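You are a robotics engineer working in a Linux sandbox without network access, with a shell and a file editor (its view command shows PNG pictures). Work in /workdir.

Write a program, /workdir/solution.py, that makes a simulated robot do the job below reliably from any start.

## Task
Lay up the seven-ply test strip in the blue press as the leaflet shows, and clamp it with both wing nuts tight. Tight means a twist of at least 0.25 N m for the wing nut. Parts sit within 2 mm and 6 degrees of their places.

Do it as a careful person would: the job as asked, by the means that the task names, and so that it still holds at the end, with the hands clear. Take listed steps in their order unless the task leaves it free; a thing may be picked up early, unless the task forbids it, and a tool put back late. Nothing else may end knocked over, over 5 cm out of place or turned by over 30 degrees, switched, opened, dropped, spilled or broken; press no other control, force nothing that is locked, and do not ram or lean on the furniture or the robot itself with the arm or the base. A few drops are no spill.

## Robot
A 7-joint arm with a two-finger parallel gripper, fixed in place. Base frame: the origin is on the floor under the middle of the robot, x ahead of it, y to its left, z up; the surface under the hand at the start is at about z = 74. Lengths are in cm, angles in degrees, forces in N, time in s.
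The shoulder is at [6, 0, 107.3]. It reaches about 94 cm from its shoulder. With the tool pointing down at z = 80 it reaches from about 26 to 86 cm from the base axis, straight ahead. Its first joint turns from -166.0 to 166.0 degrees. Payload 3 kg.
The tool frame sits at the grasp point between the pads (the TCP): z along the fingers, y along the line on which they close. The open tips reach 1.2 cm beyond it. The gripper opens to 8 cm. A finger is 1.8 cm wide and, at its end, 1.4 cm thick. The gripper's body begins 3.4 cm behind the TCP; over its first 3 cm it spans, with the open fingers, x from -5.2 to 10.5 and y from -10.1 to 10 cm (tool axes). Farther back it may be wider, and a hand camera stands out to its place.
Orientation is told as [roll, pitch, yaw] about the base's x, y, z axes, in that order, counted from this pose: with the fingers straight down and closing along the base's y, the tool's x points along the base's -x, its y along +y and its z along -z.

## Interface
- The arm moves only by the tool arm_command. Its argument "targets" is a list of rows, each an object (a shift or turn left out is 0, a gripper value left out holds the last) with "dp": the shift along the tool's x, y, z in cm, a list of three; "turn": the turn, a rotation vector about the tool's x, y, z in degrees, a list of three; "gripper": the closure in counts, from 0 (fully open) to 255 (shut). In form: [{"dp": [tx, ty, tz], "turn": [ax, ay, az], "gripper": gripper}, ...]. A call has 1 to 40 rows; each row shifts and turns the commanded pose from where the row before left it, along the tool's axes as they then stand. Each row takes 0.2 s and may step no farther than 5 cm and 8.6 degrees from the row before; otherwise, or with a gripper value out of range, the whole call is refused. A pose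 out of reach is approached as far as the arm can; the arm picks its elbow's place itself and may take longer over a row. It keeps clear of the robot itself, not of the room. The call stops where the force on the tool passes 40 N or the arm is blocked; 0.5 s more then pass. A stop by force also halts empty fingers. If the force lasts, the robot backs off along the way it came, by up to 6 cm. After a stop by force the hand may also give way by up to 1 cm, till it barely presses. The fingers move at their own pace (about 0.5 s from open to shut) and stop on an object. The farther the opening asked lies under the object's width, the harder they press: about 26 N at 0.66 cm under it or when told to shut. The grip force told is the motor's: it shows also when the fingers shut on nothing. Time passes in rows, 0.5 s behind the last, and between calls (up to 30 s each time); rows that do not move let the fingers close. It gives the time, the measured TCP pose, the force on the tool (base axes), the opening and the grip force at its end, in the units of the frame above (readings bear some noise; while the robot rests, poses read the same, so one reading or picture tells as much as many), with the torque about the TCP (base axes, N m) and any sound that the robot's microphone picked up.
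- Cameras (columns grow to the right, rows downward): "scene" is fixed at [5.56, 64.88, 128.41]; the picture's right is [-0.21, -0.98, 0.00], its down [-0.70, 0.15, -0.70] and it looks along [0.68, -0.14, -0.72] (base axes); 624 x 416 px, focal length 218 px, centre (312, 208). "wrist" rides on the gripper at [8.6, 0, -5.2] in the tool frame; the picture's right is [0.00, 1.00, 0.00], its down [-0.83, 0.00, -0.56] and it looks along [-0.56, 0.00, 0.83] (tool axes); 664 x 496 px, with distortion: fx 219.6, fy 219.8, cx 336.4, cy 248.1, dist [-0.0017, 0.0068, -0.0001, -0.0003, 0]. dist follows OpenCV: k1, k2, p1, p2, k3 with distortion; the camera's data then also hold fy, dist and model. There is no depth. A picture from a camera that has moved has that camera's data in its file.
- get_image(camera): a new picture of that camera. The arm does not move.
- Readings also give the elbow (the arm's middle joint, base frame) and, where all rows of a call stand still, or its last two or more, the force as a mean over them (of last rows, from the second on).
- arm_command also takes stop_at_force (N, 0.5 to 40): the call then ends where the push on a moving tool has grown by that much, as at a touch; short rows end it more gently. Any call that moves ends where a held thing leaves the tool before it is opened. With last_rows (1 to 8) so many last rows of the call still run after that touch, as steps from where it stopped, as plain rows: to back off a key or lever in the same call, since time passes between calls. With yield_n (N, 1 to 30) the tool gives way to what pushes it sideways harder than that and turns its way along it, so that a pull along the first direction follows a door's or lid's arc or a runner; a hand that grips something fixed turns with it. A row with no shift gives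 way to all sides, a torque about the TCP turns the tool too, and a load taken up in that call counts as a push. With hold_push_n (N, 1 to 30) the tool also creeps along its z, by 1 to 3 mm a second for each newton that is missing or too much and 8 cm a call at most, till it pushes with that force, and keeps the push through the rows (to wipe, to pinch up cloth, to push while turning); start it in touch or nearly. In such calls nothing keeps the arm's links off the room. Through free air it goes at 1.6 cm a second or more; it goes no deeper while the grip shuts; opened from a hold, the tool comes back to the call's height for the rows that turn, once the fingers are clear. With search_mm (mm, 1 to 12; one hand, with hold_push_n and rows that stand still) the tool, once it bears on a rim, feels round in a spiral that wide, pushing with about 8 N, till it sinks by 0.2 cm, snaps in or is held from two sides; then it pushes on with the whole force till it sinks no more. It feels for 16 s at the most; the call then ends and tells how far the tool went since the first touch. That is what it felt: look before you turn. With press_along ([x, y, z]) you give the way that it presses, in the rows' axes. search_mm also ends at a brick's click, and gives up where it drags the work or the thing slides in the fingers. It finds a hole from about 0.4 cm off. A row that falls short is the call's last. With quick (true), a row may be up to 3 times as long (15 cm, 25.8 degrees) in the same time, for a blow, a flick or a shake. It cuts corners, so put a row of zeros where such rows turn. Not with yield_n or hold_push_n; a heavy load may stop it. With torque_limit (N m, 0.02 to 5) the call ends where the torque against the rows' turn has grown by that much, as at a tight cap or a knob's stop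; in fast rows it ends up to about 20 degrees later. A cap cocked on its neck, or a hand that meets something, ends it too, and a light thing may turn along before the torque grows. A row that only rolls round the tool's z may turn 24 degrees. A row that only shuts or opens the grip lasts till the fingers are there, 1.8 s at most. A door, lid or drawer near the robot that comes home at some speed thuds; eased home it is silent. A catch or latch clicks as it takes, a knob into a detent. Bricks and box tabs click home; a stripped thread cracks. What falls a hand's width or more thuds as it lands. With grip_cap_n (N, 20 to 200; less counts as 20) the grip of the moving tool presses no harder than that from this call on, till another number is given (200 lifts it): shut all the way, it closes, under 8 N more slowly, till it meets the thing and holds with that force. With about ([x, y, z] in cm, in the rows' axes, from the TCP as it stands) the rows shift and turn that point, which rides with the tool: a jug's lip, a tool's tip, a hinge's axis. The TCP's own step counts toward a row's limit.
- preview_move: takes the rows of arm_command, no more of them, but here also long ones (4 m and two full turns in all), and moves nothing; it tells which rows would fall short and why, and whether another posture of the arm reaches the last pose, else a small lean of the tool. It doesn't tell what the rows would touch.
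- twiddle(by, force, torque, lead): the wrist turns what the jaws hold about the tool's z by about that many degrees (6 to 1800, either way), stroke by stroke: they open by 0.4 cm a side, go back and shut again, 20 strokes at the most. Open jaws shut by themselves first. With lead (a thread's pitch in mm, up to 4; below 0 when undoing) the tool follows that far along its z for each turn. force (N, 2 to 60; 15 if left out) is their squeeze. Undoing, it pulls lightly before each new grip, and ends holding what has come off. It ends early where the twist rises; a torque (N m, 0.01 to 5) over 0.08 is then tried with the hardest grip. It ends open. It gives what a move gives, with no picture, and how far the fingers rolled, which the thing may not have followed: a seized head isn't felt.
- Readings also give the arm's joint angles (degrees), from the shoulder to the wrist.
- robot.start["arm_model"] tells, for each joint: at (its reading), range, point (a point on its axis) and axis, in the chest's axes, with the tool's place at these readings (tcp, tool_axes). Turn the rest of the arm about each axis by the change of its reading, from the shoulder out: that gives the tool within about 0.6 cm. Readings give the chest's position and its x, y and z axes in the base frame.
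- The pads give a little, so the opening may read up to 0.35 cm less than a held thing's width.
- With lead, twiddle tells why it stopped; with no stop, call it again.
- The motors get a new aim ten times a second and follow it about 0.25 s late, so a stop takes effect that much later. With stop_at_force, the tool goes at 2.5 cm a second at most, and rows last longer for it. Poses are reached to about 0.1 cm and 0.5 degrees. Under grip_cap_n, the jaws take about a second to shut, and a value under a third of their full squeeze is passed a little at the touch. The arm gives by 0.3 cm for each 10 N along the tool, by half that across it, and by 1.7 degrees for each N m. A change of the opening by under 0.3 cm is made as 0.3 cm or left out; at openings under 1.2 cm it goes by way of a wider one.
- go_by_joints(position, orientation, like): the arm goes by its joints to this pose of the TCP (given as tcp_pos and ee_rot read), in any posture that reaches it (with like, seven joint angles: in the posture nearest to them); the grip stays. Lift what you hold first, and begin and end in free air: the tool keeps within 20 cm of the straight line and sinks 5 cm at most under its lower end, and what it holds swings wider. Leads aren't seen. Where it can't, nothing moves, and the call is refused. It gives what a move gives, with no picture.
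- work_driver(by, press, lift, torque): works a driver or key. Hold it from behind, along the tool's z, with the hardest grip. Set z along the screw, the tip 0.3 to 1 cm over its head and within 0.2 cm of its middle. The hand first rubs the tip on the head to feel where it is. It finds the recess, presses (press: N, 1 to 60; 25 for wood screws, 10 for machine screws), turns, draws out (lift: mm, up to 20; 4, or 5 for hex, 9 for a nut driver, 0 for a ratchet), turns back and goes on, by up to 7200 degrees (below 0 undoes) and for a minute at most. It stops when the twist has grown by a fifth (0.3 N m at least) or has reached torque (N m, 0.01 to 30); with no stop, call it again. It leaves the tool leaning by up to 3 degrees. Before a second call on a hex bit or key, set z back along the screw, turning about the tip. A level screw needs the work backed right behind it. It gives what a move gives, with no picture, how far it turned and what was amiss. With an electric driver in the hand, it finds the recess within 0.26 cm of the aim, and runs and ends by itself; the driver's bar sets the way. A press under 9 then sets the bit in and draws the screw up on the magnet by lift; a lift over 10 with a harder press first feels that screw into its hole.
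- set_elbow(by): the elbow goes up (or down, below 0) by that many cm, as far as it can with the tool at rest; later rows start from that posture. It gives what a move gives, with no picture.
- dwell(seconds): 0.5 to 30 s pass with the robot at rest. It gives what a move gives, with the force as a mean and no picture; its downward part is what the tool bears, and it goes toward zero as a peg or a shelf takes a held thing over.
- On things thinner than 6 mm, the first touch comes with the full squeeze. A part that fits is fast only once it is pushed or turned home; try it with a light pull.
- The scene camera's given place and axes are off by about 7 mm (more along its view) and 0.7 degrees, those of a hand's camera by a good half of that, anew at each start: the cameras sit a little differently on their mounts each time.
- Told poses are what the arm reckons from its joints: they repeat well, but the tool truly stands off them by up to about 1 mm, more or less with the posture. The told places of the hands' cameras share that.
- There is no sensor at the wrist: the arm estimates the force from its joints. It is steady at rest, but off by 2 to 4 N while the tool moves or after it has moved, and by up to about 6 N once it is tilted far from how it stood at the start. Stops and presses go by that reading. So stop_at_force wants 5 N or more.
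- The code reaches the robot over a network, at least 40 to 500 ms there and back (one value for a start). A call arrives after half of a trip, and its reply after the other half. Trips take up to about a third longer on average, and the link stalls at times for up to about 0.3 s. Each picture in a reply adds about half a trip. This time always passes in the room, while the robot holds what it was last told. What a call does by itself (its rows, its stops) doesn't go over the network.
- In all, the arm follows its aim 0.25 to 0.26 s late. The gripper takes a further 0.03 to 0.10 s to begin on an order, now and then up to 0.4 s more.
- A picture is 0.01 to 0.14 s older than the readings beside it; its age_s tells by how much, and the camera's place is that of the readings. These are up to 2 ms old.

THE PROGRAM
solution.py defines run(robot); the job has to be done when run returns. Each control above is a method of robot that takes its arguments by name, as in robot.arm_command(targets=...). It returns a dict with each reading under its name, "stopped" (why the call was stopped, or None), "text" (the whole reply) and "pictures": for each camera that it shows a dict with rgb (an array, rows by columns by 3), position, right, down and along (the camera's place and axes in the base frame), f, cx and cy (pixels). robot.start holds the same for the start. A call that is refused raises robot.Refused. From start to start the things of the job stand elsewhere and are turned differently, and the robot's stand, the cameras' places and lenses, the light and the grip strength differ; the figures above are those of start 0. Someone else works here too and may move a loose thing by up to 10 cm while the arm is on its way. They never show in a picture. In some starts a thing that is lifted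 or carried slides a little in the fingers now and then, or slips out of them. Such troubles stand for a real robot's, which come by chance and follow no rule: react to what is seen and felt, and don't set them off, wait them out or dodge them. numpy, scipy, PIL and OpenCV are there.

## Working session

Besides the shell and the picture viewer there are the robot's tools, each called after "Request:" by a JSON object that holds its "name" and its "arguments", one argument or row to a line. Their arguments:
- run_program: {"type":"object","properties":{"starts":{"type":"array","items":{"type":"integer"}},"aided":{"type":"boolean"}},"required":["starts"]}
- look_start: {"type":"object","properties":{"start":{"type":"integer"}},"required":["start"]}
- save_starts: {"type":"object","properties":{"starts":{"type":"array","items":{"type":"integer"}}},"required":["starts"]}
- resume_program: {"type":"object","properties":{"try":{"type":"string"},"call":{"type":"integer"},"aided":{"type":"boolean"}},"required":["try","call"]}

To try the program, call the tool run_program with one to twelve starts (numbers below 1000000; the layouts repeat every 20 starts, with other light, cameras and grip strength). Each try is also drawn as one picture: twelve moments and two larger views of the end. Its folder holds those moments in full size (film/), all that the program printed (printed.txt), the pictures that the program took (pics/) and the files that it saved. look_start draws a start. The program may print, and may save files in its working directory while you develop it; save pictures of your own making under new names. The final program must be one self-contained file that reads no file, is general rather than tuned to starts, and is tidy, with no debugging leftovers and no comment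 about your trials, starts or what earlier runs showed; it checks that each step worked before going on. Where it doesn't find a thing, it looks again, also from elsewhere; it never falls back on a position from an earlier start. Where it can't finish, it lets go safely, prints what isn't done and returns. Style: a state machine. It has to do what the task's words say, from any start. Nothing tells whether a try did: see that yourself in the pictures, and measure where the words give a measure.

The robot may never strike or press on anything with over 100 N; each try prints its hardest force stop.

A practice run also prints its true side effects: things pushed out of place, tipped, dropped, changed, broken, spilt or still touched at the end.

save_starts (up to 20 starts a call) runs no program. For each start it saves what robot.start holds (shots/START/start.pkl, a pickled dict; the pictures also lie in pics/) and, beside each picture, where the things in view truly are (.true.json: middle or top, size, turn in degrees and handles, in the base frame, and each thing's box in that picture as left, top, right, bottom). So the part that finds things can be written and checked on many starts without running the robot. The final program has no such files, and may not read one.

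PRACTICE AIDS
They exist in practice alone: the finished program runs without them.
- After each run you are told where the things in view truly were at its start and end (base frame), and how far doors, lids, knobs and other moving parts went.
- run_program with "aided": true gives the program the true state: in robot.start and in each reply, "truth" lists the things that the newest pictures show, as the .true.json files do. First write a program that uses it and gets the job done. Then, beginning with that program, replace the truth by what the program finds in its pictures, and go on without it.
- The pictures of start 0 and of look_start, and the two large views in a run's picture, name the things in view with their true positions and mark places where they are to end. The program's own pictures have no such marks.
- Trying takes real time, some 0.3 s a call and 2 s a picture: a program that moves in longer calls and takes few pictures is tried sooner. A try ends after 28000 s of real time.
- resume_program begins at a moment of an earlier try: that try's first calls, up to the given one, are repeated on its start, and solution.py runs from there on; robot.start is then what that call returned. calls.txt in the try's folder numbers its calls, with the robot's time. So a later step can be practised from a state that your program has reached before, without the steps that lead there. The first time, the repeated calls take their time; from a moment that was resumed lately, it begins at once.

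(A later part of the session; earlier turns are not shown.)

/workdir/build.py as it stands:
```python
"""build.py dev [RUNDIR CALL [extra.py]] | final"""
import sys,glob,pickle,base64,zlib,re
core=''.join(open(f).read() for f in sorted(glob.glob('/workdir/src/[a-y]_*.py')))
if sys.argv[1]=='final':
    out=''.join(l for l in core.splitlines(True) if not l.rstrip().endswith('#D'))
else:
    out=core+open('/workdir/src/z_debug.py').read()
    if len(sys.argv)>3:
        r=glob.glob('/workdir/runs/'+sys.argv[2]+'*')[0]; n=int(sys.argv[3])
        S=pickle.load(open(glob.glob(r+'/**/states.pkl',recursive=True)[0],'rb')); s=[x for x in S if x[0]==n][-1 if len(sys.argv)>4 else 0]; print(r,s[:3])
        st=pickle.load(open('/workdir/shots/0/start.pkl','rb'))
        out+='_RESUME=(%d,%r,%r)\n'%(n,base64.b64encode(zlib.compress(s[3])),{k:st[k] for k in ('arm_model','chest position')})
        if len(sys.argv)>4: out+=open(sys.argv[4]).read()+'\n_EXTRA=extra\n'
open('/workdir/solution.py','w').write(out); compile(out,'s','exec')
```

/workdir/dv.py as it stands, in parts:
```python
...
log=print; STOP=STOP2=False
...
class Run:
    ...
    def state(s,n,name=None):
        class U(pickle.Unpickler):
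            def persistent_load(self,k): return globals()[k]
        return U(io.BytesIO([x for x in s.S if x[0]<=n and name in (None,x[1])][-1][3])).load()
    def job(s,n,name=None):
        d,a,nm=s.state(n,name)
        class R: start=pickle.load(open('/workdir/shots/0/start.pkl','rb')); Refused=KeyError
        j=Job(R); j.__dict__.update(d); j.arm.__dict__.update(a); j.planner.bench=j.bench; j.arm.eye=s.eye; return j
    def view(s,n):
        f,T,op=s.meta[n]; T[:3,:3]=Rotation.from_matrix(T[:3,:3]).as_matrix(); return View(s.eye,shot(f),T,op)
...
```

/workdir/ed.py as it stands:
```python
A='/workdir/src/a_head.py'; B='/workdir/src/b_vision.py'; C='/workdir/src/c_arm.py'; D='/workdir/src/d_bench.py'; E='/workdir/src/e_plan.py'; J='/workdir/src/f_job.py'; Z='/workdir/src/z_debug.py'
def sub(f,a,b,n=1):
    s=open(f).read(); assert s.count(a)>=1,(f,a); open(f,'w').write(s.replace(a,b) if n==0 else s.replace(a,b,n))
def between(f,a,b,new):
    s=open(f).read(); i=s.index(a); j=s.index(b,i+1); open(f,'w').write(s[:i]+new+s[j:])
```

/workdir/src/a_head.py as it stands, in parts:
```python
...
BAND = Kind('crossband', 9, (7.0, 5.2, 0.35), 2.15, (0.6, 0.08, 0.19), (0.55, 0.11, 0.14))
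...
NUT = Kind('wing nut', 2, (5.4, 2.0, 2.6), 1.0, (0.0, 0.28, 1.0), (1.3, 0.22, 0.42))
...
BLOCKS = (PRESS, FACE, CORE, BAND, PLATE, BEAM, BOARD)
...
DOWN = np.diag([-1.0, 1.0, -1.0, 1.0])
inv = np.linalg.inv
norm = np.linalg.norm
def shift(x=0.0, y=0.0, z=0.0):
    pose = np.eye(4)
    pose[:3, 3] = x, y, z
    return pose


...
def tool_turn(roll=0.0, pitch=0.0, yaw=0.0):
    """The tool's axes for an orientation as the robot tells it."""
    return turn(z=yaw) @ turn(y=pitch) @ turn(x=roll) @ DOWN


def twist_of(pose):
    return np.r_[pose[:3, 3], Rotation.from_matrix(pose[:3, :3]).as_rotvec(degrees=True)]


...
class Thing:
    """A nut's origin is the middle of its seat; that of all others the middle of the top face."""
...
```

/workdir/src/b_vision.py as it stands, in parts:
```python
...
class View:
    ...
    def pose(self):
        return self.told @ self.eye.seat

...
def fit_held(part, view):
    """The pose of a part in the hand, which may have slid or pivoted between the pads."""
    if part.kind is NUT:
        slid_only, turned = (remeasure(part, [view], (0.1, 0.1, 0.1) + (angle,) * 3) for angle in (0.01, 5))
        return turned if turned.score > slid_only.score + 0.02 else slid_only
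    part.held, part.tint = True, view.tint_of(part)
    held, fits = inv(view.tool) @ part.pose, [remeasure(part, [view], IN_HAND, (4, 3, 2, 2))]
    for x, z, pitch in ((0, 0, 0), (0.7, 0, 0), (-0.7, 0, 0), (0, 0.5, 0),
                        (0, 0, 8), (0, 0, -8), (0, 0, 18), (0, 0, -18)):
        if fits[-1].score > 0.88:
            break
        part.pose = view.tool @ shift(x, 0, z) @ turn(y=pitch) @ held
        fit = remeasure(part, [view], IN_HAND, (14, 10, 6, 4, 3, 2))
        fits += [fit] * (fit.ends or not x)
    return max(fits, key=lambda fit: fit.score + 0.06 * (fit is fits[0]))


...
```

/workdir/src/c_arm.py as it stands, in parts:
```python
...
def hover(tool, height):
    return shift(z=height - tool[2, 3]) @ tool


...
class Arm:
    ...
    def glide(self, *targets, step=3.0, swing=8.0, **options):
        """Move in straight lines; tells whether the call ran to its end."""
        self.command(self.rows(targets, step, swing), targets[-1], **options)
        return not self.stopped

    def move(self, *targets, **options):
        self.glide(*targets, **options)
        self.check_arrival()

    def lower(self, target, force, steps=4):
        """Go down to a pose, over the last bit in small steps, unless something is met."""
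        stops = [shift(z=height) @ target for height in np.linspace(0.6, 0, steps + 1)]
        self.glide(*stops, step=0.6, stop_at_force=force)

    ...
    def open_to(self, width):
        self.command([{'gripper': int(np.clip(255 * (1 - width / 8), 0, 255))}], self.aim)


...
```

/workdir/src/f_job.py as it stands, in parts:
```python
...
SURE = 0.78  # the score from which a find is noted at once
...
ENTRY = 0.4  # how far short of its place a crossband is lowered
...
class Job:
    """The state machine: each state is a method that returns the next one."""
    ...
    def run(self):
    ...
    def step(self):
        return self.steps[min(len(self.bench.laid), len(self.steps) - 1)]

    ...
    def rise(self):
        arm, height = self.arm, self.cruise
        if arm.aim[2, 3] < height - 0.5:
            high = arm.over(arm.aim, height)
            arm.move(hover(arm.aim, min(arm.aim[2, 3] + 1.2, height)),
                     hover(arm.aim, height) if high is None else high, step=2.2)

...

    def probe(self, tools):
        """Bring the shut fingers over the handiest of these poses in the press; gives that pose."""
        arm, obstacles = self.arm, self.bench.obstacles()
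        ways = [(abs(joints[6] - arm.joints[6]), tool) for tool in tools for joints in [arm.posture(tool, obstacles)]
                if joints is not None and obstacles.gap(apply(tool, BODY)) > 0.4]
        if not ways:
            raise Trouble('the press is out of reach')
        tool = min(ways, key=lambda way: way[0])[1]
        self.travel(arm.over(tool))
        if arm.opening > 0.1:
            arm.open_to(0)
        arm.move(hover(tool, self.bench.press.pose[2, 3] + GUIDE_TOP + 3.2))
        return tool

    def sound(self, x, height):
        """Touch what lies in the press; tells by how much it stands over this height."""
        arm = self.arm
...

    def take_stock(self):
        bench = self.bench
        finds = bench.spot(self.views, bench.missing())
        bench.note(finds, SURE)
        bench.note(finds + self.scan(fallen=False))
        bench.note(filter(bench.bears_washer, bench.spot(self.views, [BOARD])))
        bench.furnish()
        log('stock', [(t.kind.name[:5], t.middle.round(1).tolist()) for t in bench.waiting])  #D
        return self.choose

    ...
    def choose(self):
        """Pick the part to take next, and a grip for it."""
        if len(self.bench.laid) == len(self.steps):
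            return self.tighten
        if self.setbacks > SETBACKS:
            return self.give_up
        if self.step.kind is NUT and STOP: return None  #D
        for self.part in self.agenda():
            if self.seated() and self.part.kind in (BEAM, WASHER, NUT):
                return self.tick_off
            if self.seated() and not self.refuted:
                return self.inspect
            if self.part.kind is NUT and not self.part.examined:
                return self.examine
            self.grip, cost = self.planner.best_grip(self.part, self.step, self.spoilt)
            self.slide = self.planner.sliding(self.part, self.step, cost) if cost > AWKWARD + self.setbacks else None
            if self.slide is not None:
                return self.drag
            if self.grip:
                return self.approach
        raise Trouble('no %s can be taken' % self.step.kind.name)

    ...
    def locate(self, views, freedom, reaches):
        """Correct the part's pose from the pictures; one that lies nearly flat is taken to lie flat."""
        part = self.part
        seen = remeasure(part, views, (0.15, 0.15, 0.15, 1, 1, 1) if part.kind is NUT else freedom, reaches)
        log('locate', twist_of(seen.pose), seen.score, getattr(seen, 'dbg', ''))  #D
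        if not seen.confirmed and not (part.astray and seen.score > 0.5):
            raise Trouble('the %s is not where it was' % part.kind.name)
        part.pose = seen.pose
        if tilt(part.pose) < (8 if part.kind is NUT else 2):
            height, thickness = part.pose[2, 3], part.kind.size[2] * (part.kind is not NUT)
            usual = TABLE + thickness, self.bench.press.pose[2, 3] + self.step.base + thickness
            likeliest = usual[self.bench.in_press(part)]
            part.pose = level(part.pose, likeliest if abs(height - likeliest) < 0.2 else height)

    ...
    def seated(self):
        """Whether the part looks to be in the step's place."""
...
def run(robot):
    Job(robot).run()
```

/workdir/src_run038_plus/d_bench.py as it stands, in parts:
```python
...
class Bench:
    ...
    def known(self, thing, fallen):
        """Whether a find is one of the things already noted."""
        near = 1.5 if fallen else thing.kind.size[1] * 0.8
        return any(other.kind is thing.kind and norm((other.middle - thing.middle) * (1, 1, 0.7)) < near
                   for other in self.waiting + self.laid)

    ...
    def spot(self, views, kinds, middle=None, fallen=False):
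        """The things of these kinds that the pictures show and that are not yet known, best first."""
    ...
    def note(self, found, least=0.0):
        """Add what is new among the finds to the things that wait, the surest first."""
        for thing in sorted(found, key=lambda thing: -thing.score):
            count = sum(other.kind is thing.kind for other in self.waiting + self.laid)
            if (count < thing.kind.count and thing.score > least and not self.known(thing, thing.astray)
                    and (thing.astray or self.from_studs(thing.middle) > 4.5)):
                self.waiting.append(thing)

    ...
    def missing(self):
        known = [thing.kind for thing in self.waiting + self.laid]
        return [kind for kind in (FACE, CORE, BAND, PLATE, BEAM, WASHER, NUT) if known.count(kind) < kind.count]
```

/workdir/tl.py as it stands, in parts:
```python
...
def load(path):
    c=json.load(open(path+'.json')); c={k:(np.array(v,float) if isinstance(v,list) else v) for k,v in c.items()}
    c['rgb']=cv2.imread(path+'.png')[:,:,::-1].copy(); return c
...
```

```bash
cd /workdir && grep -n "^BAND\|^FACE" src/a_head.py && python - <<'E'
from ed import *
# 1. spot everything anew once the camera's seat is known
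sub(J,'''    def take_stock(self):
        bench = self.bench
''','''    def take_stock(self):
        """Find all parts anew, now that the camera's seat is known."""
        bench = self.bench
        bench.waiting = []
''')
# 2. a crossband has to be confirmed all round
sub(J,'''        if not seen.confirmed and not (part.astray and seen.score > 0.5):
''','''        sure = seen.confirmed and (part.kind is not BAND or seen.score > 0.85)  # its grain can pass for its end
        if not sure and not (part.astray and seen.score > 0.5):
''')
# 3. wider guesses in the hand
sub(B,'''    for x, z, pitch in ((0, 0, 0), (0.7, 0, 0), (-0.7, 0, 0), (0, 0.5, 0),
                        (0, 0, 8), (0, 0, -8), (0, 0, 18), (0, 0, -18)):
''','''    slides = [(x, 0, 0) for x in (0, 0.7, -0.7, 1.6, -1.6, 2.6, -2.6)] + [(0, 0.5, 0)]
    for x, z, pitch in slides + [(0, 0, pitch) for pitch in (8, -8, 18, -18)]:
''')
# 4. close up the middle crossband
sub(J,'''    def probe(self, tools):
        """Bring the shut fingers over the handiest of these poses in the press; gives that pose."""''','''    def probe(self, tools, opening=0.0):
        """Bring the fingers over the handiest of these poses in the press; gives that pose."""''')
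sub(J,'''        if arm.opening > 0.1:
            arm.open_to(0)
        arm.move(hover(tool, self.bench.press''','''        if abs(arm.opening - opening) > 0.1:
            arm.open_to(opening)
        arm.move(hover(tool, self.bench.press''')
sub(J,'''        arm.open_to(0)
        if abs(arm.opening - self.grip.width) < 0.4:
            arm.glide(shift(*(2 * ENTRY * self.butting)) @ arm.aim, step=0.1, stop_at_force=8)
        log('butted', twist_of(inv(self.bench.press.pose) @ arm.tool @ self.held))  #D
        return self.release
''','''        self.slide_home(self.butting)
        log('butted', twist_of(inv(self.bench.press.pose) @ arm.tool @ self.held))  #D
        return self.release

    def slide_home(self, way):
        arm = self.arm
        arm.open_to(0)
        if abs(arm.opening - BAND.size[1]) < 0.4:
            arm.glide(shift(*(2 * ENTRY * way)) @ arm.aim, step=0.1, stop_at_force=8)

    def close_up(self):
        """A ply's last crossband rides on the middle one if that has strayed, so slide that one home again."""
        arm, opening = self.arm, BAND.size[1] + 1.0
        place = self.bench.laid[-1].pose @ shift(z=1.3 - BAND.size[2])
        arm.lower(self.probe([place @ tool_turn(yaw=yaw) for yaw in (0, 180)], opening), 9)
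        self.slide_home(-self.butting)
        log('closed up', twist_of(inv(self.bench.press.pose) @ arm.tool @ DOWN))  #D
        arm.open_to(opening)
        self.rise()
        return self.inspect
''')
sub(J,'''            if self.part.kind is NUT and not self.part.examined:
                return self.examine
''','''            if self.seated() and self.part.kind is BAND and self.step.x < 0 and self.setbacks % 2:
                return self.close_up
            if self.part.kind is NUT and not self.part.examined:
                return self.examine
''')
E
python - <<'E'
from dv import *
R=Run('053_start435')
print([(n,nm,R.state(n,nm)[0]['setbacks']) for n,nm,k,_ in R.S if 175<=n<=260 and nm in('choose','inspect')])
j=R.job(131,'lay'); 
for n,m in ((131,129),):
    j=R.job(m,'carry'); v=R.view(n); t=time.time(); s=fit_held(Thing(BAND,v.tool@j.held),v); print(twist_of(inv(v.tool)@s.pose@j.grip.hold),s.score,time.time()-t)
E
```

```text
23:FACE = Kind('face veneer', 2, (21.0, 5.2, 0.3), 2.1, (-0.4, 0.58, 0.25), (0.9, 0.16, 0.16))
25:BAND = Kind('crossband', 9, (7.0, 5.2, 0.35), 2.15, (0.6, 0.08, 0.19), (0.55, 0.11, 0.14))
[(175, 'inspect', 2), (189, 'choose', 3), (206, 'choose', 4), (225, 'inspect', 4), (239, 'choose', 5), (259, 'inspect', 5)]
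[ 2.91 -0.06 -0.05 -0.04 -0.19 -0.31] 0.912878787878788 0.3253140449523926
```

```bash
cd /workdir && python - <<'E'
from ed import *
sub(J,'self.step.x < 0 and self.setbacks % 2:','self.step.x < 0 and not self.refusals:')
sub(J,'''        arm, opening = self.arm, BAND.size[1] + 1.0
        place =''','''        arm, opening = self.arm, BAND.size[1] + 1.0
        self.refusals += 1
        place =''')
E
cat > ex_cu.py <<'E'
def extra(job):
    job.steps = job.steps[:5]
    job.tighten = job.finish
    job.resume = job.choose
    job.run()
E
python build.py dev 053_start435 239 ex_cu.py
```

```text
/workdir/runs/053_start435 (239, 'approach', 3)
```

Request:
{"name": "resume_program", "arguments": {
  "try": "053_start435",
  "call": 239
}}

```text
start 435: the program ran to its end; ended at 475 s after 0 calls; force stops 1, the hardest at 40 N; side effects: none; picture: runs/054_start435/film.png
truly, at the start (base frame, cm): face veneer middle [61.2, 8.3, 75.9], turned -55.0 degrees; crossband middle [-0.2, 60.2, 76.0], turned -47.0 degrees; crossband middle [6.4, 53.8, 76.0], turned -44.0 degrees; crossband middle [13.0, 47.4, 76.0], turned -45.0 degrees; core veneer middle [67.8, 13.1, 75.9], turned -54.0 degrees; crossband middle [5.5, 66.2, 76.0], turned -42.0 degrees; crossband middle [12.1, 59.7, 76.0], turned -44.0 degrees; crossband middle [18.7, 53.3, 76.0], turned -44.0 degrees; core veneer middle [81.2, 22.6, 75.9], turned -55.0 degrees; crossband middle [11.3, 72.1, 76.0], turned -47.0 degrees; crossband middle [17.9, 65.7, 76.0], turned -46.0 degrees; crossband middle [24.5, 59.3, 76.0], turned -43.0 degrees; face veneer middle [74.4, 18.1, 75.9], turned -55.0 degrees; pressure plate middle [26.9, 30.1, 74.5], turned 136.0 degrees; clamp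 beam middle [33.7, 37.6, 75.5], turned -46.0 degrees; thick washer middle [15.9, 78.1, 75.8], turned -45.0 degrees
truly, at the end (base frame, cm): face veneer middle [42.1, 40.6, 75.9], turned -45.0 degrees; crossband middle [-0.2, 60.2, 76.0], turned -47.0 degrees; crossband middle [42.2, 40.6, 76.3], turned -44.0 degrees; crossband middle [37.1, 45.7, 76.3], turned -45.0 degrees; core veneer middle [67.8, 13.1, 75.9], turned -54.0 degrees; crossband middle [5.5, 66.2, 76.0], turned -42.0 degrees; crossband middle [12.1, 59.7, 76.0], turned -44.0 degrees; crossband middle [47.1, 35.7, 76.5], turned 135.0 degrees; core veneer middle [81.2, 22.6, 75.9], turned -55.0 degrees; crossband middle [11.3, 72.1, 76.0], turned -47.0 degrees; crossband middle [17.9, 65.7, 76.0], turned -46.0 degrees; crossband middle [24.5, 59.3, 76.0], turned -43.0 degrees; face veneer middle [74.4, 18.1, 75.9], turned -55.0 degrees; pressure plate middle [26.9, 30.1, 74.5], turned 136.0 degrees; clamp beam middle [33.7, 37.6, 75.5], turned -46.0 degrees; thick washer middle [15.9, 78.1, 75.8], turned -45.0 degrees
EXC PicklingError("Can't pickle <class '<run_path>._Spy'>: import of module '<run_path>' failed") laid 3 t 0
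```

```bash
cd /workdir && grep -vE "^   view" runs/054_start435/log.txt | sed 's/T=\[[^]]*\]//' | cut -c1-130 | head -30
```

```text
== choose [3 laid] after call 239 t=0 cpu=1
Traceback (most recent call last):
  File "solution.py", line 1960, in run
    if _EXTRA: _EXTRA(job)
               ~~~~~~^^^^^
  File "solution.py", line 1971, in extra
    job.run()
    ~~~~~~~^^
  File "solution.py", line 1249, in run
    self.mark(state)  #D
    ~~~~~~~~~^^^^^^^
  File "solution.py", line 1938, in _mark
    _save(self, state)
    ~~~~~^^^^^^^^^^^^^
  File "solution.py", line 1927, in _save
    b = io.BytesIO(); P(b).dump((d, a, state.__name__))
                      ~~~~~~~~~^^^^^^^^^^^^^^^^^^^^^^^^
_pickle.PicklingError: Can't pickle <class '<run_path>._Spy'>: import of module '<run_path>' failed
```

```bash
cd /workdir && cat > ex_cu.py <<'E'
def extra(job):
    job.steps = job.steps[:5]
    Job.tighten = Job.finish
    job.resume = job.choose
    job.run()
E
python build.py dev 053_start435 239 ex_cu.py
```

```text
/workdir/runs/053_start435 (239, 'approach', 3)
```

Request:
{"name": "resume_program", "arguments": {
  "try": "053_start435",
  "call": 239
}}

```text
start 435: the program ran to its end; ended at 546 s after 36 calls; force stops 0; side effects: none; picture: runs/055_start435/film.png
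truly, at the start (base frame, cm): face veneer middle [61.2, 8.3, 75.9], turned -55.0 degrees; crossband middle [-0.2, 60.2, 76.0], turned -47.0 degrees; crossband middle [6.4, 53.8, 76.0], turned -44.0 degrees; crossband middle [13.0, 47.4, 76.0], turned -45.0 degrees; core veneer middle [67.8, 13.1, 75.9], turned -54.0 degrees; crossband middle [5.5, 66.2, 76.0], turned -42.0 degrees; crossband middle [12.1, 59.7, 76.0], turned -44.0 degrees; crossband middle [18.7, 53.3, 76.0], turned -44.0 degrees; core veneer middle [81.2, 22.6, 75.9], turned -55.0 degrees; crossband middle [11.3, 72.1, 76.0], turned -47.0 degrees; crossband middle [17.9, 65.7, 76.0], turned -46.0 degrees; crossband middle [24.5, 59.3, 76.0], turned -43.0 degrees; face veneer middle [74.4, 18.1, 75.9], turned -55.0 degrees; pressure plate middle [26.9, 30.1, 74.5], turned 136.0 degrees; clamp beam middle [33.7, 37.6, 75.5], turned -46.0 degrees; thick washer middle [15.9, 78.1, 75.8], turned -45.0 degrees
truly, at the end (base frame, cm): crossband middle [-0.2, 60.2, 76.0], turned -47.0 degrees; core veneer middle [42.1, 40.7, 76.6], turned -45.0 degrees; crossband middle [5.5, 66.2, 76.0], turned -42.0 degrees; crossband middle [12.1, 59.7, 76.0], turned -44.0 degrees; crossband middle [47.1, 35.7, 76.3], turned 135.0 degrees; core veneer middle [81.2, 22.6, 75.9], turned -55.0 degrees; crossband middle [11.3, 72.1, 76.0], turned -47.0 degrees; crossband middle [17.9, 65.7, 76.0], turned -46.0 degrees; crossband middle [24.5, 59.3, 76.0], turned -43.0 degrees; face veneer middle [74.4, 18.1, 75.9], turned -55.0 degrees; pressure plate middle [26.9, 30.1, 74.5], turned 136.0 degrees; clamp beam middle [33.7, 37.6, 75.5], turned -46.0 degrees; thick washer middle [15.9, 78.1, 75.8], turned -45.0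 degrees; thick washer middle [20.0, 74.0, 75.8], turned -45.0 degrees; wing nut middle [22.8, 83.6, 75.0], turned 27.0 degrees; wing nut middle [42.8, 56.0, 75.0], turned -180.0 degrees
laid 5 t 545.7 []
```

```bash
cd /workdir && grep -vE "^   view" runs/055_start435/log.txt | sed 's/T=\[[^]]*\]//' | cut -c1-130 | head -26
```

```text
== choose [3 laid] after call 239 t=0 cpu=1
== close_up [3 laid] after call 239 t=0 cpu=1
   #240 go_ t=477 p=[42.05, 40.61, 87.59] r=[0.2, 0.1, 134.9] F=[1.6, 1.8, 0.4]  w=8.01 g=0  stops so far: 1, the hardest at 40 N
   #241 arm t=478 p=[42.06, 40.6, 87.59] r=[0.2, 0.0, 134.8] F=[1.7, 1.9, 0.6]  w=6.20 g=0  mean force: [1.62, 1.8, 0.38] | joints
   #242 arm t=479 p=[42.1, 40.6, 82.09] r=[0.2, 0.0, 134.8] F=[0.6, 2.2, -0.4]  w=6.20 g=0  joints allow a turn about the tool's z
   #243 arm t=482 p=[42.1, 40.6, 77.38] r=[0.2, 0.0, 134.8] F=[0.4, 1.8, 1.2]  w=6.20 g=0  joints allow a turn about the tool's z 
   #244 arm t=484 p=[42.1, 40.6, 77.4] r=[0.2, 0.0, 134.8] F=[0.7, 2.1, 1.0]  w=5.08 g=42  mean force: [0.62, 2.0, 0.99] | joints 
   #245 arm t=486 p=[41.95, 40.74, 77.4] r=[0.2, 0.1, 134.7] F=[2.1, 0.3, 0.0]  w=5.08 g=42 STOP stopped in row 8: the force on th
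  closed up [ 0.26 -0.    1.58  0.2   0.1  -0.26]
   #246 arm t=487 p=[41.91, 40.77, 77.39] r=[0.2, 0.1, 134.7] F=[0.8, 1.4, 0.1]  w=6.18 g=0  mean force: [1.21, 1.14, 0.14] | join
   #247 arm t=489 p=[41.86, 40.67, 87.55] r=[0.3, 0.1, 134.7] F=[0.6, 2.1, 0.3]  w=6.18 g=0  joints allow a turn about the tool's 
== inspect [3 laid] after call 247 t=489 cpu=1
   #248 go_ t=494 p=[45.51, 37.2, 87.65] r=[-0.1, -0.1, -44.9] F=[1.7, 1.9, -1.3]  w=6.18 g=0  stops so far: 1, the hardest at 40 
   #249 arm t=495 p=[45.51, 37.2, 87.65] r=[-0.1, -0.1, -44.9] F=[1.6, 2.0, -1.3]  w=0.00 g=33  mean force: [1.61, 1.97, -1.2] | j
   #250 arm t=496 p=[45.51, 37.23, 82.1] r=[-0.1, -0.1, -44.9] F=[-0.2, 1.1, 0.0]  w=0.00 g=33  joints allow a turn about the tool
   #251 arm t=499 p=[45.5, 37.22, 78.41] r=[-0.1, -0.1, -44.9] F=[0.4, 1.3, -0.8]  w=0.00 g=32  joints allow a turn about the tool
   #252 arm t=503 p=[45.48, 37.23, 77.64] r=[-0.1, -0.1, -44.9] F=[-1.3, 1.8, 0.6]  w=0.00 g=32 STOP stopped in row 17: the force 
  sound -0.03
   #253 arm t=505 p=[45.45, 37.1, 87.58] r=[-0.1, -0.1, -44.9] F=[0.6, 1.9, -0.5]  w=0.00 g=33  joints allow a turn about the tool
== tick_off [3 laid] after call 253 t=505 cpu=1
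== choose [4 laid] after call 253 t=505 cpu=1
  grip core veneer 0.12 (array([ 68.57,  11.86,  76.46,   0.01,  -0.06, 126.25]), 6.6)
== approach [4 laid] after call 253 t=505 cpu=2
   #254 go_ t=511 p=[68.6, 11.83, 87.6] r=[-0.1, 0.0, 126.1] F=[-0.2, 2.2, -0.1]  w=0.00 g=33  stops so far: 1, the hardest at 40 
   #255 arm t=513 p=[68.59, 11.85, 87.61] r=[-0.1, 0.0, 126.1] F=[-0.2, 2.2, -0.1]  w=6.62 g=0  mean force: [-0.27, 2.3, -0.04] | 
   #256 pic
```

```bash
cd /workdir && cat > restock.py <<'E'
import dv
from dv import *
dv.log=lambda *a:None
from multiprocessing import Pool
cv2.setNumThreads(1)
def one(d):
    try:
        R=Run(d); k=[i for i,x in enumerate(R.S) if x[1]=='take_stock'][0]
    except Exception as e: return None
    n=R.S[k][0]; j=R.job(n,'take_stock'); old=R.state(R.S[k+1][0],R.S[k+1][1])[0]['bench'].waiting
    views=[R.view(m) for m in sorted(R.meta) if m<=n]; b=j.bench; had=len(b.waiting); b.waiting=[]; t=time.process_time()
    finds=b.spot(views,b.missing()); b.note(finds,SURE); miss=[m.name[:5] for m in b.missing()]
    out=[]
    for w in b.waiting:
        e=min([norm(w.middle-o.middle) for o in old if o.kind is w.kind],default=99)
        if e>0.35: out.append((w.kind.name[:5],round(e,1),round(w.score,2)))
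    flat=[w.score for w in b.waiting if w.kind in BLOCKS]
    return '%s had %d now %d min %.2f miss %s diff %s %.0fs'%(d[:3]+d[9:],had,len(flat),min(flat),miss,out,time.process_time()-t)
ds=[d[5:] for d in sorted(glob.glob('runs/0[3-5][0-9]_start*')) if glob.glob(d+'/states.pkl')]
seen={}
for d in ds: seen[d[9:]]=d if any(x[1]=='take_stock' for x in pickle.load(open('runs/'+d+'/states.pkl','rb'))) else seen.get(d[9:])
ds=[d for d in seen.values() if d]; print(len(ds),flush=True)
with Pool(2) as p:
    for r in p.imap(one,ds[::-1]):
        if r: print(r,flush=True)
E
timeout 570 python restock.py
```

```text
54
053435 had 11 now 14 min 0.83 miss ['face '] diff [('cross', np.float64(3.1), np.float32(1.0)), ('cross', np.float64(2.7), np.float32(1.0))] 49s
042416 had 12 now 15 min 0.81 miss ['wing '] diff [] 50s
042415 had 13 now 14 min 0.91 miss ['core '] diff [('wing ', np.float64(0.6), np.float64(0.82))] 50s
042414 had 12 now 14 min 0.85 miss ['cross', 'wing '] diff [] 45s
042413 had 14 now 14 min 0.95 miss ['core '] diff [] 49s
042412 had 15 now 15 min 0.95 miss ['wing '] diff [] 48s
042411 had 14 now 15 min 0.95 miss [] diff [] 45s
042410 had 13 now 15 min 0.79 miss ['wing '] diff [] 49s
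042406 had 14 now 14 min 0.96 miss ['core '] diff [] 46s
042403 had 15 now 15 min 0.97 miss [] diff [] 50s
042401 had 13 now 15 min 0.94 miss [] diff [] 49s
038372 had 15 now 15 min 0.96 miss ['wing '] diff [] 47s
038367 had 11 now 14 min 0.94 miss ['core ', 'wing '] diff [] 45s
038365 had 13 now 15 min 0.96 miss [] diff [] 47s
038353 had 13 now 14 min 0.94 miss ['core '] diff [] 47s
038343 had 15 now 15 min 0.96 miss [] diff [] 46s
038339 had 14 now 15 min 0.97 miss [] diff [] 40s
038331 had 11 now 15 min 0.79 miss [] diff [] 36s
038321 had 11 now 12 min 0.79 miss ['cross'] diff [] 46s
038302 had 13 now 15 min 0.90 miss [] diff [] 30s
```

```bash
cd /workdir && python build.py final && python lint.py && awk 'length>120' solution.py | wc -l && python build.py dev
```

```text
never read: []
0
```

Request:
{"name": "run_program", "arguments": {
  "starts": [435,211,421,436,437,438,439,440]
}}

```text
start 435: the program ran to its end; ended at 1504 s after 721 calls; force stops 0; side effects: none; picture: runs/056_start435/film.png
truly, at the start (base frame, cm): face veneer middle [61.2, 8.3, 75.9], turned -55.0 degrees; crossband middle [-0.2, 60.2, 76.0], turned -47.0 degrees; crossband middle [6.4, 53.8, 76.0], turned -44.0 degrees; crossband middle [13.0, 47.4, 76.0], turned -45.0 degrees; core veneer middle [67.8, 13.1, 75.9], turned -54.0 degrees; crossband middle [5.5, 66.2, 76.0], turned -42.0 degrees; crossband middle [12.1, 59.7, 76.0], turned -44.0 degrees; crossband middle [18.7, 53.3, 76.0], turned -44.0 degrees; core veneer middle [81.2, 22.6, 75.9], turned -55.0 degrees; crossband middle [11.3, 72.1, 76.0], turned -47.0 degrees; crossband middle [17.9, 65.7, 76.0], turned -46.0 degrees; crossband middle [24.5, 59.3, 76.0], turned -43.0 degrees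; face veneer middle [74.4, 18.1, 75.9], turned -55.0 degrees; pressure plate middle [26.9, 30.1, 74.5], turned 136.0 degrees; clamp beam middle [33.7, 37.6, 75.5], turned -46.0 degrees; thick washer middle [15.9, 78.1, 75.8], turned -45.0 degrees
truly, at the end (base frame, cm): face veneer middle [42.1, 40.7, 75.9], turned -45.0 degrees; crossband middle [42.0, 40.7, 76.3], turned -45.0 degrees; crossband middle [37.1, 45.7, 76.3], turned -45.0 degrees; core veneer middle [42.1, 40.6, 76.6], turned -45.0 degrees; crossband middle [37.1, 45.7, 77.6], turned -45.0 degrees; crossband middle [47.1, 35.7, 76.3], turned 135.0 degrees; core veneer middle [42.1, 40.7, 77.2], turned -45.0 degrees; crossband middle [47.1, 35.7, 77.5], turned 135.0 degrees; crossband middle [42.1, 40.7, 77.6], turned -45.0 degrees; crossband middle [47.1, 35.7, 76.9], turned -45.0 degrees; face veneer middle [42.1, 40.6, 77.9], turned -45.0 degrees; pressure plate middle [42.1, 40.7, 78.5], turned 135.0 degrees; clamp beam middle [42.2, 40.6, 80.5], turned -45.0 degrees; thick washer middle [32.3, 50.4, 82.3], turned -61.0 degrees; wing nut middle [51.8, 30.9, 83.7], turned -116.0 degrees; wing nut middle [32.3, 50.4, 83.7], turned -122.0 degrees
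Done: the strip is clamped, with twists of 0.60 and 0.56 N m.
laid 19 t 1504.1 []

start 211: the program ran to its end; ended at 820 s after 434 calls; force stops 0; side effects: none; picture: runs/056_start211/film.png
truly, at the start (base frame, cm): face veneer middle [58.5, -1.0, 75.9], turned -46.0 degrees; crossband middle [1.8, 54.3, 76.0], turned -49.0 degrees; crossband middle [8.1, 47.6, 76.0], turned -47.0 degrees; crossband middle [14.4, 40.9, 76.0], turned -48.0 degrees; core veneer middle [64.2, 4.8, 75.9], turned -44.0 degrees; crossband middle [7.9, 60.0, 76.0], turned -45.0 degrees; crossband middle [14.2, 53.3, 76.0], turned -46.0 degrees; crossband middle [20.4, 46.5, 76.0], turned -47.0 degrees; core veneer middle [75.9, 16.4, 75.9], turned -45.0 degrees; crossband middle [14.0, 65.7, 76.0], turned -49.0 degrees; crossband middle [20.2, 58.9, 76.0], turned -49.0 degrees; crossband middle [26.5, 52.2, 76.0], turned -45.0 degrees; face veneer middle [69.9, 10.8, 75.9], turned -45.0 degrees; pressure plate middle [40.2, 16.2, 74.5], turned -52.0 degrees; clamp beam middle [38.2, 29.2, 75.5], turned -46.0 degrees; thick washer middle [15.2, 77.3, 75.8], turned -37.0 degrees
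truly, at the end (base frame, cm): pressure plate middle [45.6, 37.1, 78.5], turned -45.0 degrees; clamp beam middle [48.4, 33.2, 83.3], turned -45.0 degrees; thick washer middle [15.2, 77.3, 75.8], turned -37.0 degrees; thick washer middle [19.9, 73.8, 75.8], turned -37.0 degrees; wing nut middle [35.0, 76.3, 75.0], turned 105.0 degrees; wing nut middle [26.8, 65.9, 75.8], turned -13.0 degrees; leaflet middle [73.2, 49.3, 87.3], turned -26.0 degrees; long stick board middle [67.2, 7.7, 74.9], turned -45.0 degrees; wide stick board middle [14.2, 53.3, 74.9], turned -47.0 degrees
Setback: the clamp beam does not go over the stud.
Setback: the clamp beam does not go over the stud.
Setback: there is no place for the clamp beam.
Setback: there is no place for the clamp beam.
Setback: there is no place for the clamp beam.
Setback: there is no place for the clamp beam.
Setback: there is no place for the clamp beam.
Setback: there is no place for the clamp beam.
Setback: there is no place for the clamp beam.
Setback: there is no place for the clamp beam.
Setback: there is no place for the clamp beam.
Setback: there is no place for the clamp beam.
Setback: there is no place for the clamp beam.
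Setback: there is no place for the clamp beam.
Setback: there is no place for the clamp beam.
Not done: clamp beam, washer 1, washer 2, wing nut 1, wing nut 2, tightening the nuts.
laid 14 t 819.6 ['the clamp beam does not go over the stud', 'the clamp beam does not go over the stud', 'there is no place for the clamp beam', 'there is no place for the clamp beam', 'there is no place for the clamp beam', 'there is no place for the clamp beam', 'there is no place for the clamp beam', 'there is no place for the clamp beam', 'there is no place for the clamp beam', 'there is no place for the clamp beam', 'there is no place for the clamp beam', 'there is no place for the clamp beam', 'there is no place for the clamp beam', 'there is no place for the clamp beam', 'there is no place for the clamp beam']

start 421: the program ran to its end; ended at 1590 s after 772 calls; force stops 0; side effects: none; picture: runs/056_start421/film.png
truly, at the start (base frame, cm): face veneer middle [66.9, -2.8, 75.9], turned -34.0 degrees; crossband middle [6.1, 58.8, 76.0], turned -52.0 degrees; crossband middle [12.0, 51.8, 76.0], turned -50.0 degrees; crossband middle [18.0, 44.8, 76.0], turned -51.0 degrees; core veneer middle [71.3, 4.1, 75.9], turned -32.0 degrees; crossband middle [12.4, 64.2, 76.0], turned -47.0 degrees; crossband middle [18.3, 57.2, 76.0], turned -49.0 degrees; crossband middle [24.3, 50.2, 76.0], turned -49.0 degrees; core veneer middle [80.3, 17.8, 75.9], turned -33.0 degrees; crossband middle [18.7, 69.6, 76.0], turned -52.0 degrees; crossband middle [24.7, 62.6, 76.0], turned -51.0 degrees; crossband middle [30.6, 55.6, 76.0], turned -48.0 degrees; face veneer middle [75.6, 11.1, 75.9], turned -33.0 degrees; pressure plate middle [40.2, 23.2, 74.5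], turned -44.0 degrees; clamp beam middle [45.9, 29.2, 75.5], turned -50.0 degrees; thick washer middle [25.3, 76.9, 75.8], turned -44.0 degrees
truly, at the end (base frame, cm): face veneer middle [52.7, 37.1, 75.9], turned -45.0 degrees; crossband middle [47.7, 42.1, 77.6], turned -45.0 degrees; core veneer middle [52.7, 37.2, 77.2], turned -45.0 degrees; face veneer middle [52.7, 37.1, 77.9], turned -45.0 degrees; pressure plate middle [52.7, 37.1, 78.5], turned -45.0 degrees; clamp beam middle [52.7, 37.1, 80.5], turned -45.0 degrees; thick washer middle [62.4, 27.4, 82.2], turned -94.0 degrees; thick washer middle [43.0, 46.8, 82.3], turned -63.0 degrees; wing nut middle [42.9, 46.9, 83.7], turned -149.0 degrees; wing nut middle [62.4, 27.3, 83.7], turned -115.0 degrees; nut board middle [32.5, 70.0, 74.8], turned -44.0 degrees; wide stick board middle [18.3, 57.2, 74.9], turned -50.0 degrees; leaflet middle [74.7, 50.5, 87.3], turned -46.0 degrees
Setback: the pressure plate is not where it was.
Done: the strip is clamped, with twists of 0.57 and 0.58 N m.
laid 19 t 1589.6 ['the pressure plate is not where it was']

start 436: the program ran to its end; ended at 1614 s after 822 calls; force stops 0; side effects: none; picture: runs/056_start436/film.png
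truly, at the start (base frame, cm): face veneer middle [53.4, -46.5, 75.9], turned -102.0 degrees; crossband middle [48.0, 31.0, 76.0], turned -90.0 degrees; crossband middle [48.4, 21.8, 76.0], turned -88.0 degrees; crossband middle [48.8, 12.6, 76.0], turned -89.0 degrees; core veneer middle [61.4, -47.9, 75.9], turned -100.0 degrees; crossband middle [56.3, 31.3, 76.0], turned -85.0 degrees; crossband middle [56.7, 22.1, 76.0], turned -87.0 degrees; crossband middle [57.1, 12.9, 76.0], turned -87.0 degrees; core veneer middle [77.5, -51.1, 75.9], turned -101.0 degrees; crossband middle [64.6, 31.7, 76.0], turned -90.0 degrees; crossband middle [65.0, 22.5, 76.0], turned -89.0 degrees; crossband middle [65.4, 13.3, 76.0], turned -86.0 degrees; face veneer middle [69.5, -49.3, 75.9], turned -101.0 degrees; pressure plate middle [49.2, -14.3, 74.5], turned -79.0 degrees; clamp beam middle [58.1, -10.7, 75.5], turned -89.0 degrees; thick washer middle [75.9, 27.4, 75.8], turned -94.0 degrees
truly, at the end (base frame, cm): crossband middle [68.5, -8.9, 76.3], turned -90.0 degrees; core veneer middle [68.5, -16.0, 76.6], turned -90.0 degrees; crossband middle [68.5, -15.9, 76.9], turned -90.0 degrees; crossband middle [68.5, -8.9, 76.9], turned -90.0 degrees; core veneer middle [68.5, -16.0, 77.2], turned -90.0 degrees; crossband middle [68.5, -15.9, 77.6], turned -90.0 degrees; crossband middle [68.5, -8.9, 77.6], turned -90.0 degrees; face veneer middle [68.5, -15.9, 77.9], turned -90.0 degrees; pressure plate middle [68.5, -16.0, 78.5], turned -90.0 degrees; clamp beam middle [68.5, -16.0, 80.5], turned -90.0 degrees; thick washer middle [68.5, -29.8, 82.2], turned -146.0 degrees; thick washer middle [68.4, -2.2, 82.2], turned -122.0 degrees; wing nut middle [68.5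, -29.8, 83.7], turned 85.0 degrees; wing nut middle [68.5, -2.2, 83.7], turned -89.0 degrees; nut board middle [75.3, 17.5, 74.8], turned -94.0 degrees; wide stick board middle [56.7, 22.1, 74.9], turned -87.0 degrees
Setback: something is in the way of the fingers.
Done: the strip is clamped, with twists of 0.95 and 1.17 N m.
laid 19 t 1614.1 ['something is in the way of the fingers']

start 437: the program ran to its end; ended at 1471 s after 688 calls; force stops 0; side effects: none; picture: runs/056_start437/film.png
truly, at the start (base frame, cm): face veneer middle [29.1, -38.3, 75.9], turned -92.0 degrees; crossband middle [28.3, 36.4, 76.0], turned -85.0 degrees; crossband middle [29.5, 27.3, 76.0], turned -83.0 degrees; crossband middle [30.7, 18.2, 76.0], turned -84.0 degrees; core veneer middle [37.3, -38.3, 75.9], turned -90.0 degrees; crossband middle [36.6, 37.5, 76.0], turned -80.0 degrees; crossband middle [37.8, 28.4, 76.0], turned -82.0 degrees; crossband middle [38.9, 19.2, 76.0], turned -82.0 degrees; core veneer middle [53.7, -38.7, 75.9], turned -91.0 degrees; crossband middle [44.8, 38.6, 76.0], turned -85.0 degrees; crossband middle [46.0, 29.4, 76.0], turned -84.0 degrees; crossband middle [47.2, 20.3, 76.0], turned -81.0 degrees; face veneer middle [45.5, -38.3, 75.9], turned -91.0 degrees; pressure plate middle [29.6, -0.4, 74.5], turned 78.0 degrees; clamp beam middle [38.4, -6.6, 75.5], turned -89.0 degrees; thick washer middle [65.6, 39.3, 75.8], turned -94.0 degrees
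truly, at the end (base frame, cm): face veneer middle [48.5, -6.0, 75.9], turned -90.0 degrees; crossband middle [48.5, 1.1, 76.9], turned -90.0 degrees; crossband middle [48.5, -5.9, 76.3], turned -90.0 degrees; core veneer middle [48.5, -5.9, 76.6], turned -90.0 degrees; core veneer middle [48.5, -5.9, 77.2], turned -90.0 degrees; face veneer middle [48.5, -6.0, 77.9], turned -90.0 degrees; pressure plate middle [48.5, -6.0, 78.5], turned 90.0 degrees; clamp beam middle [48.5, -6.0, 80.5], turned -90.0 degrees; thick washer middle [48.5, 7.8, 82.3], turned -123.0 degrees; wing nut middle [48.5, -19.8, 83.7], turned -6.0 degrees; wing nut middle [48.5, 7.8, 83.7], turned -12.0 degrees; wide stick board middle [37.8, 28.4, 74.9], turned -83.0 degrees; nut board middle [64.9, 29.4, 74.8], turned -94.0 degrees; leaflet middle [74.1, -14.3, 87.3], turned -84.0 degrees
Done: the strip is clamped, with twists of 0.71 and 0.70 N m.
laid 19 t 1470.6 []

start 438: the program ran to its end; ended at 1700 s after 708 calls; force stops 0; side effects: none; picture: runs/056_start438/film.png
truly, at the start (base frame, cm): face veneer middle [46.4, -26.8, 75.9], turned -95.0 degrees; crossband middle [35.4, 53.5, 76.0], turned -91.0 degrees; crossband middle [35.6, 44.3, 76.0], turned -88.0 degrees; crossband middle [35.9, 35.1, 76.0], turned -90.0 degrees; core veneer middle [54.6, -27.3, 75.9], turned -93.0 degrees; crossband middle [43.7, 53.7, 76.0], turned -86.0 degrees; crossband middle [43.9, 44.5, 76.0], turned -88.0 degrees; crossband middle [44.2, 35.3, 76.0], turned -88.0 degrees; core veneer middle [70.9, -28.6, 75.9], turned -94.0 degrees; crossband middle [52.0, 53.9, 76.0], turned -91.0 degrees; crossband middle [52.2, 44.7, 76.0], turned -90.0 degrees;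 crossband middle [52.5, 35.5, 76.0], turned -87.0 degrees; face veneer middle [62.8, -27.7, 75.9], turned -94.0 degrees; pressure plate middle [33.5, 6.8, 74.5], turned -87.0 degrees; clamp beam middle [42.6, 5.1, 75.5], turned -88.0 degrees; thick washer middle [60.0, 58.4, 75.8], turned -88.0 degrees
truly, at the end (base frame, cm): face veneer middle [53.5, 9.0, 75.9], turned -90.0 degrees; crossband middle [53.5, 1.9, 76.9], turned 90.0 degrees; crossband middle [53.6, 16.1, 76.3], turned -90.0 degrees; core veneer middle [53.5, 9.0, 76.6], turned -90.0 degrees; crossband middle [53.5, 9.1, 77.6], turned -90.0 degrees; crossband middle [53.5, 16.1, 76.9], turned -90.0 degrees; crossband middle [53.6, 9.1, 76.3], turned -90.0 degrees; core veneer middle [53.5, 9.0, 77.2], turned -90.0 degrees; crossband middle [53.5, 16.1, 77.5], turned -90.0 degrees; crossband middle [53.5, 9.1, 76.9], turned -90.0 degrees; face veneer middle [53.5, 9.0, 77.9], turned -90.0 degrees; pressure plate middle [53.5, 9.0, 78.5], turned -90.0 degrees; clamp beam middle [53.5, 8.9, 80.5], turned -90.0 degrees; thick washer middle [53.5, -4.8, 82.2], turned -153.0 degrees; thick washer middle [53.5, 22.8, 82.2], turned -118.0 degrees; wing nut middle [53.5, 22.8, 83.7], turned -125.0 degrees
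Done: the strip is clamped, with twists of 0.56 and 0.66 N m.
laid 19 t 1699.8 []

start 439: the program ran to its end; ended at 1643 s after 694 calls; force stops 0; side effects: none; picture: runs/056_start439/film.png
truly, at the start (base frame, cm): face veneer middle [69.1, -6.8, 75.9], turned -24.0 degrees; crossband middle [3.6, 52.5, 76.0], turned -49.0 degrees; crossband middle [10.0, 45.9, 76.0], turned -46.0 degrees; crossband middle [16.4, 39.3, 76.0], turned -47.0 degrees; core veneer middle [72.3, 0.8, 75.9], turned -23.0 degrees; crossband middle [9.6, 58.3, 76.0], turned -44.0 degrees; crossband middle [16.0, 51.7, 76.0], turned -46.0 degrees; crossband middle [22.4, 45.0, 76.0], turned -46.0 degrees; core veneer middle [78.9, 15.8, 75.9], turned -24.0 degrees; crossband middle [15.6, 64.0, 76.0], turned -49.0 degrees; crossband middle [22.0, 57.4, 76.0], turned -48.0 degrees; crossband middle [28.3, 50.8, 76.0], turned -44.0 degrees; face veneer middle [75.3, 8.4, 75.9], turned -24.0 degrees; pressure plate middle [35.4, 19.5, 74.5], turned -39.0 degrees; clamp beam middle [39.8, 27.2, 75.5], turned -44.0 degrees; thick washer middle [23.2, 70.4, 75.8], turned -44.0 degrees
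truly, at the end (base frame, cm): face veneer middle [49.2, 33.6, 75.9], turned -45.0 degrees; crossband middle [44.2, 38.6, 76.9], turned -45.0 degrees; crossband middle [49.1, 33.7, 76.3], turned -45.0 degrees; crossband middle [44.2, 38.6, 76.3], turned -45.0 degrees; crossband middle [44.1, 38.6, 77.6], turned -45.0 degrees; crossband middle [49.1, 33.7, 76.9], turned -45.0 degrees; face veneer middle [49.2, 33.6, 77.9], turned -45.0 degrees; pressure plate middle [49.1, 33.6, 78.5], turned -45.0 degrees; clamp beam middle [49.2, 33.6, 80.5], turned -45.0 degrees; thick washer middle [39.3, 43.3, 82.3], turned -59.0 degrees; wing nut middle [39.4, 43.3, 83.7], turned -150.0 degrees; leaflet middle [65.0, 54.0, 87.3], turned -43.0 degrees; nut board middle [30.3, 63.4, 74.8], turned -44.0 degrees; wide stick board middle [16.0, 51.7, 74.9], turned -46.0 degrees
Done: the strip is clamped, with twists of 0.57 and 0.61 N m.
laid 19 t 1642.8 []

start 440: the program ran to its end; ended at 1523 s after 750 calls; force stops 0; side effects: none; picture: runs/056_start440/film.png
truly, at the start (base frame, cm): face veneer middle [66.5, -4.2, 75.9], turned -51.0 degrees; crossband middle [10.2, 50.8, 76.0], turned -43.0 degrees; crossband middle [17.2, 44.8, 76.0], turned -41.0 degrees; crossband middle [24.2, 38.8, 76.0], turned -42.0 degrees; core veneer middle [72.7, 1.2, 75.9], turned -49.0 degrees; crossband middle [15.7, 57.1, 76.0], turned -38.0 degrees; crossband middle [22.6, 51.1, 76.0], turned -40.0 degrees; crossband middle [29.6, 45.0, 76.0], turned -41.0 degrees; core veneer middle [85.3, 11.7, 75.9], turned -50.0 degrees; crossband middle [21.1, 63.4, 76.0], turned -43.0 degrees; crossband middle [28.1, 57.3, 76.0], turned -42.0 degrees; crossband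 middle [35.0, 51.3, 76.0], turned -39.0 degrees; face veneer middle [78.8, 6.6, 75.9], turned -50.0 degrees; pressure plate middle [42.3, 21.0, 74.5], turned -39.0 degrees; clamp beam middle [45.4, 28.3, 75.5], turned -45.0 degrees; thick washer middle [28.2, 73.4, 75.8], turned -33.0 degrees
truly, at the end (base frame, cm): pressure plate middle [56.3, 33.6, 78.5], turned -45.0 degrees; clamp beam middle [56.2, 33.6, 80.5], turned -45.0 degrees; thick washer middle [46.5, 43.4, 82.2], turned -48.0 degrees; wing nut middle [66.0, 23.8, 83.7], turned 133.0 degrees; wing nut middle [46.5, 43.3, 83.7], turned -12.0 degrees; wide stick board middle [22.6, 51.1, 74.9], turned -41.0 degrees; nut board middle [36.5, 68.0, 74.8], turned -33.0 degrees; leaflet middle [83.3, 48.6, 87.3], turned -42.0 degrees
Setback: the move was stopped: the held thing left the tool; the commanded pose is now the measured one.
Setback: the move was stopped: stopped in row 6: the held thing left the tool; the commanded pose is now the measured one.
Done: the strip is clamped, with twists of 0.76 and 0.97 N m.
laid 19 t 1522.5 ['the move was stopped: the held thing left the tool; the comm', 'the move was stopped: stopped in row 6: the held thing left ']
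```

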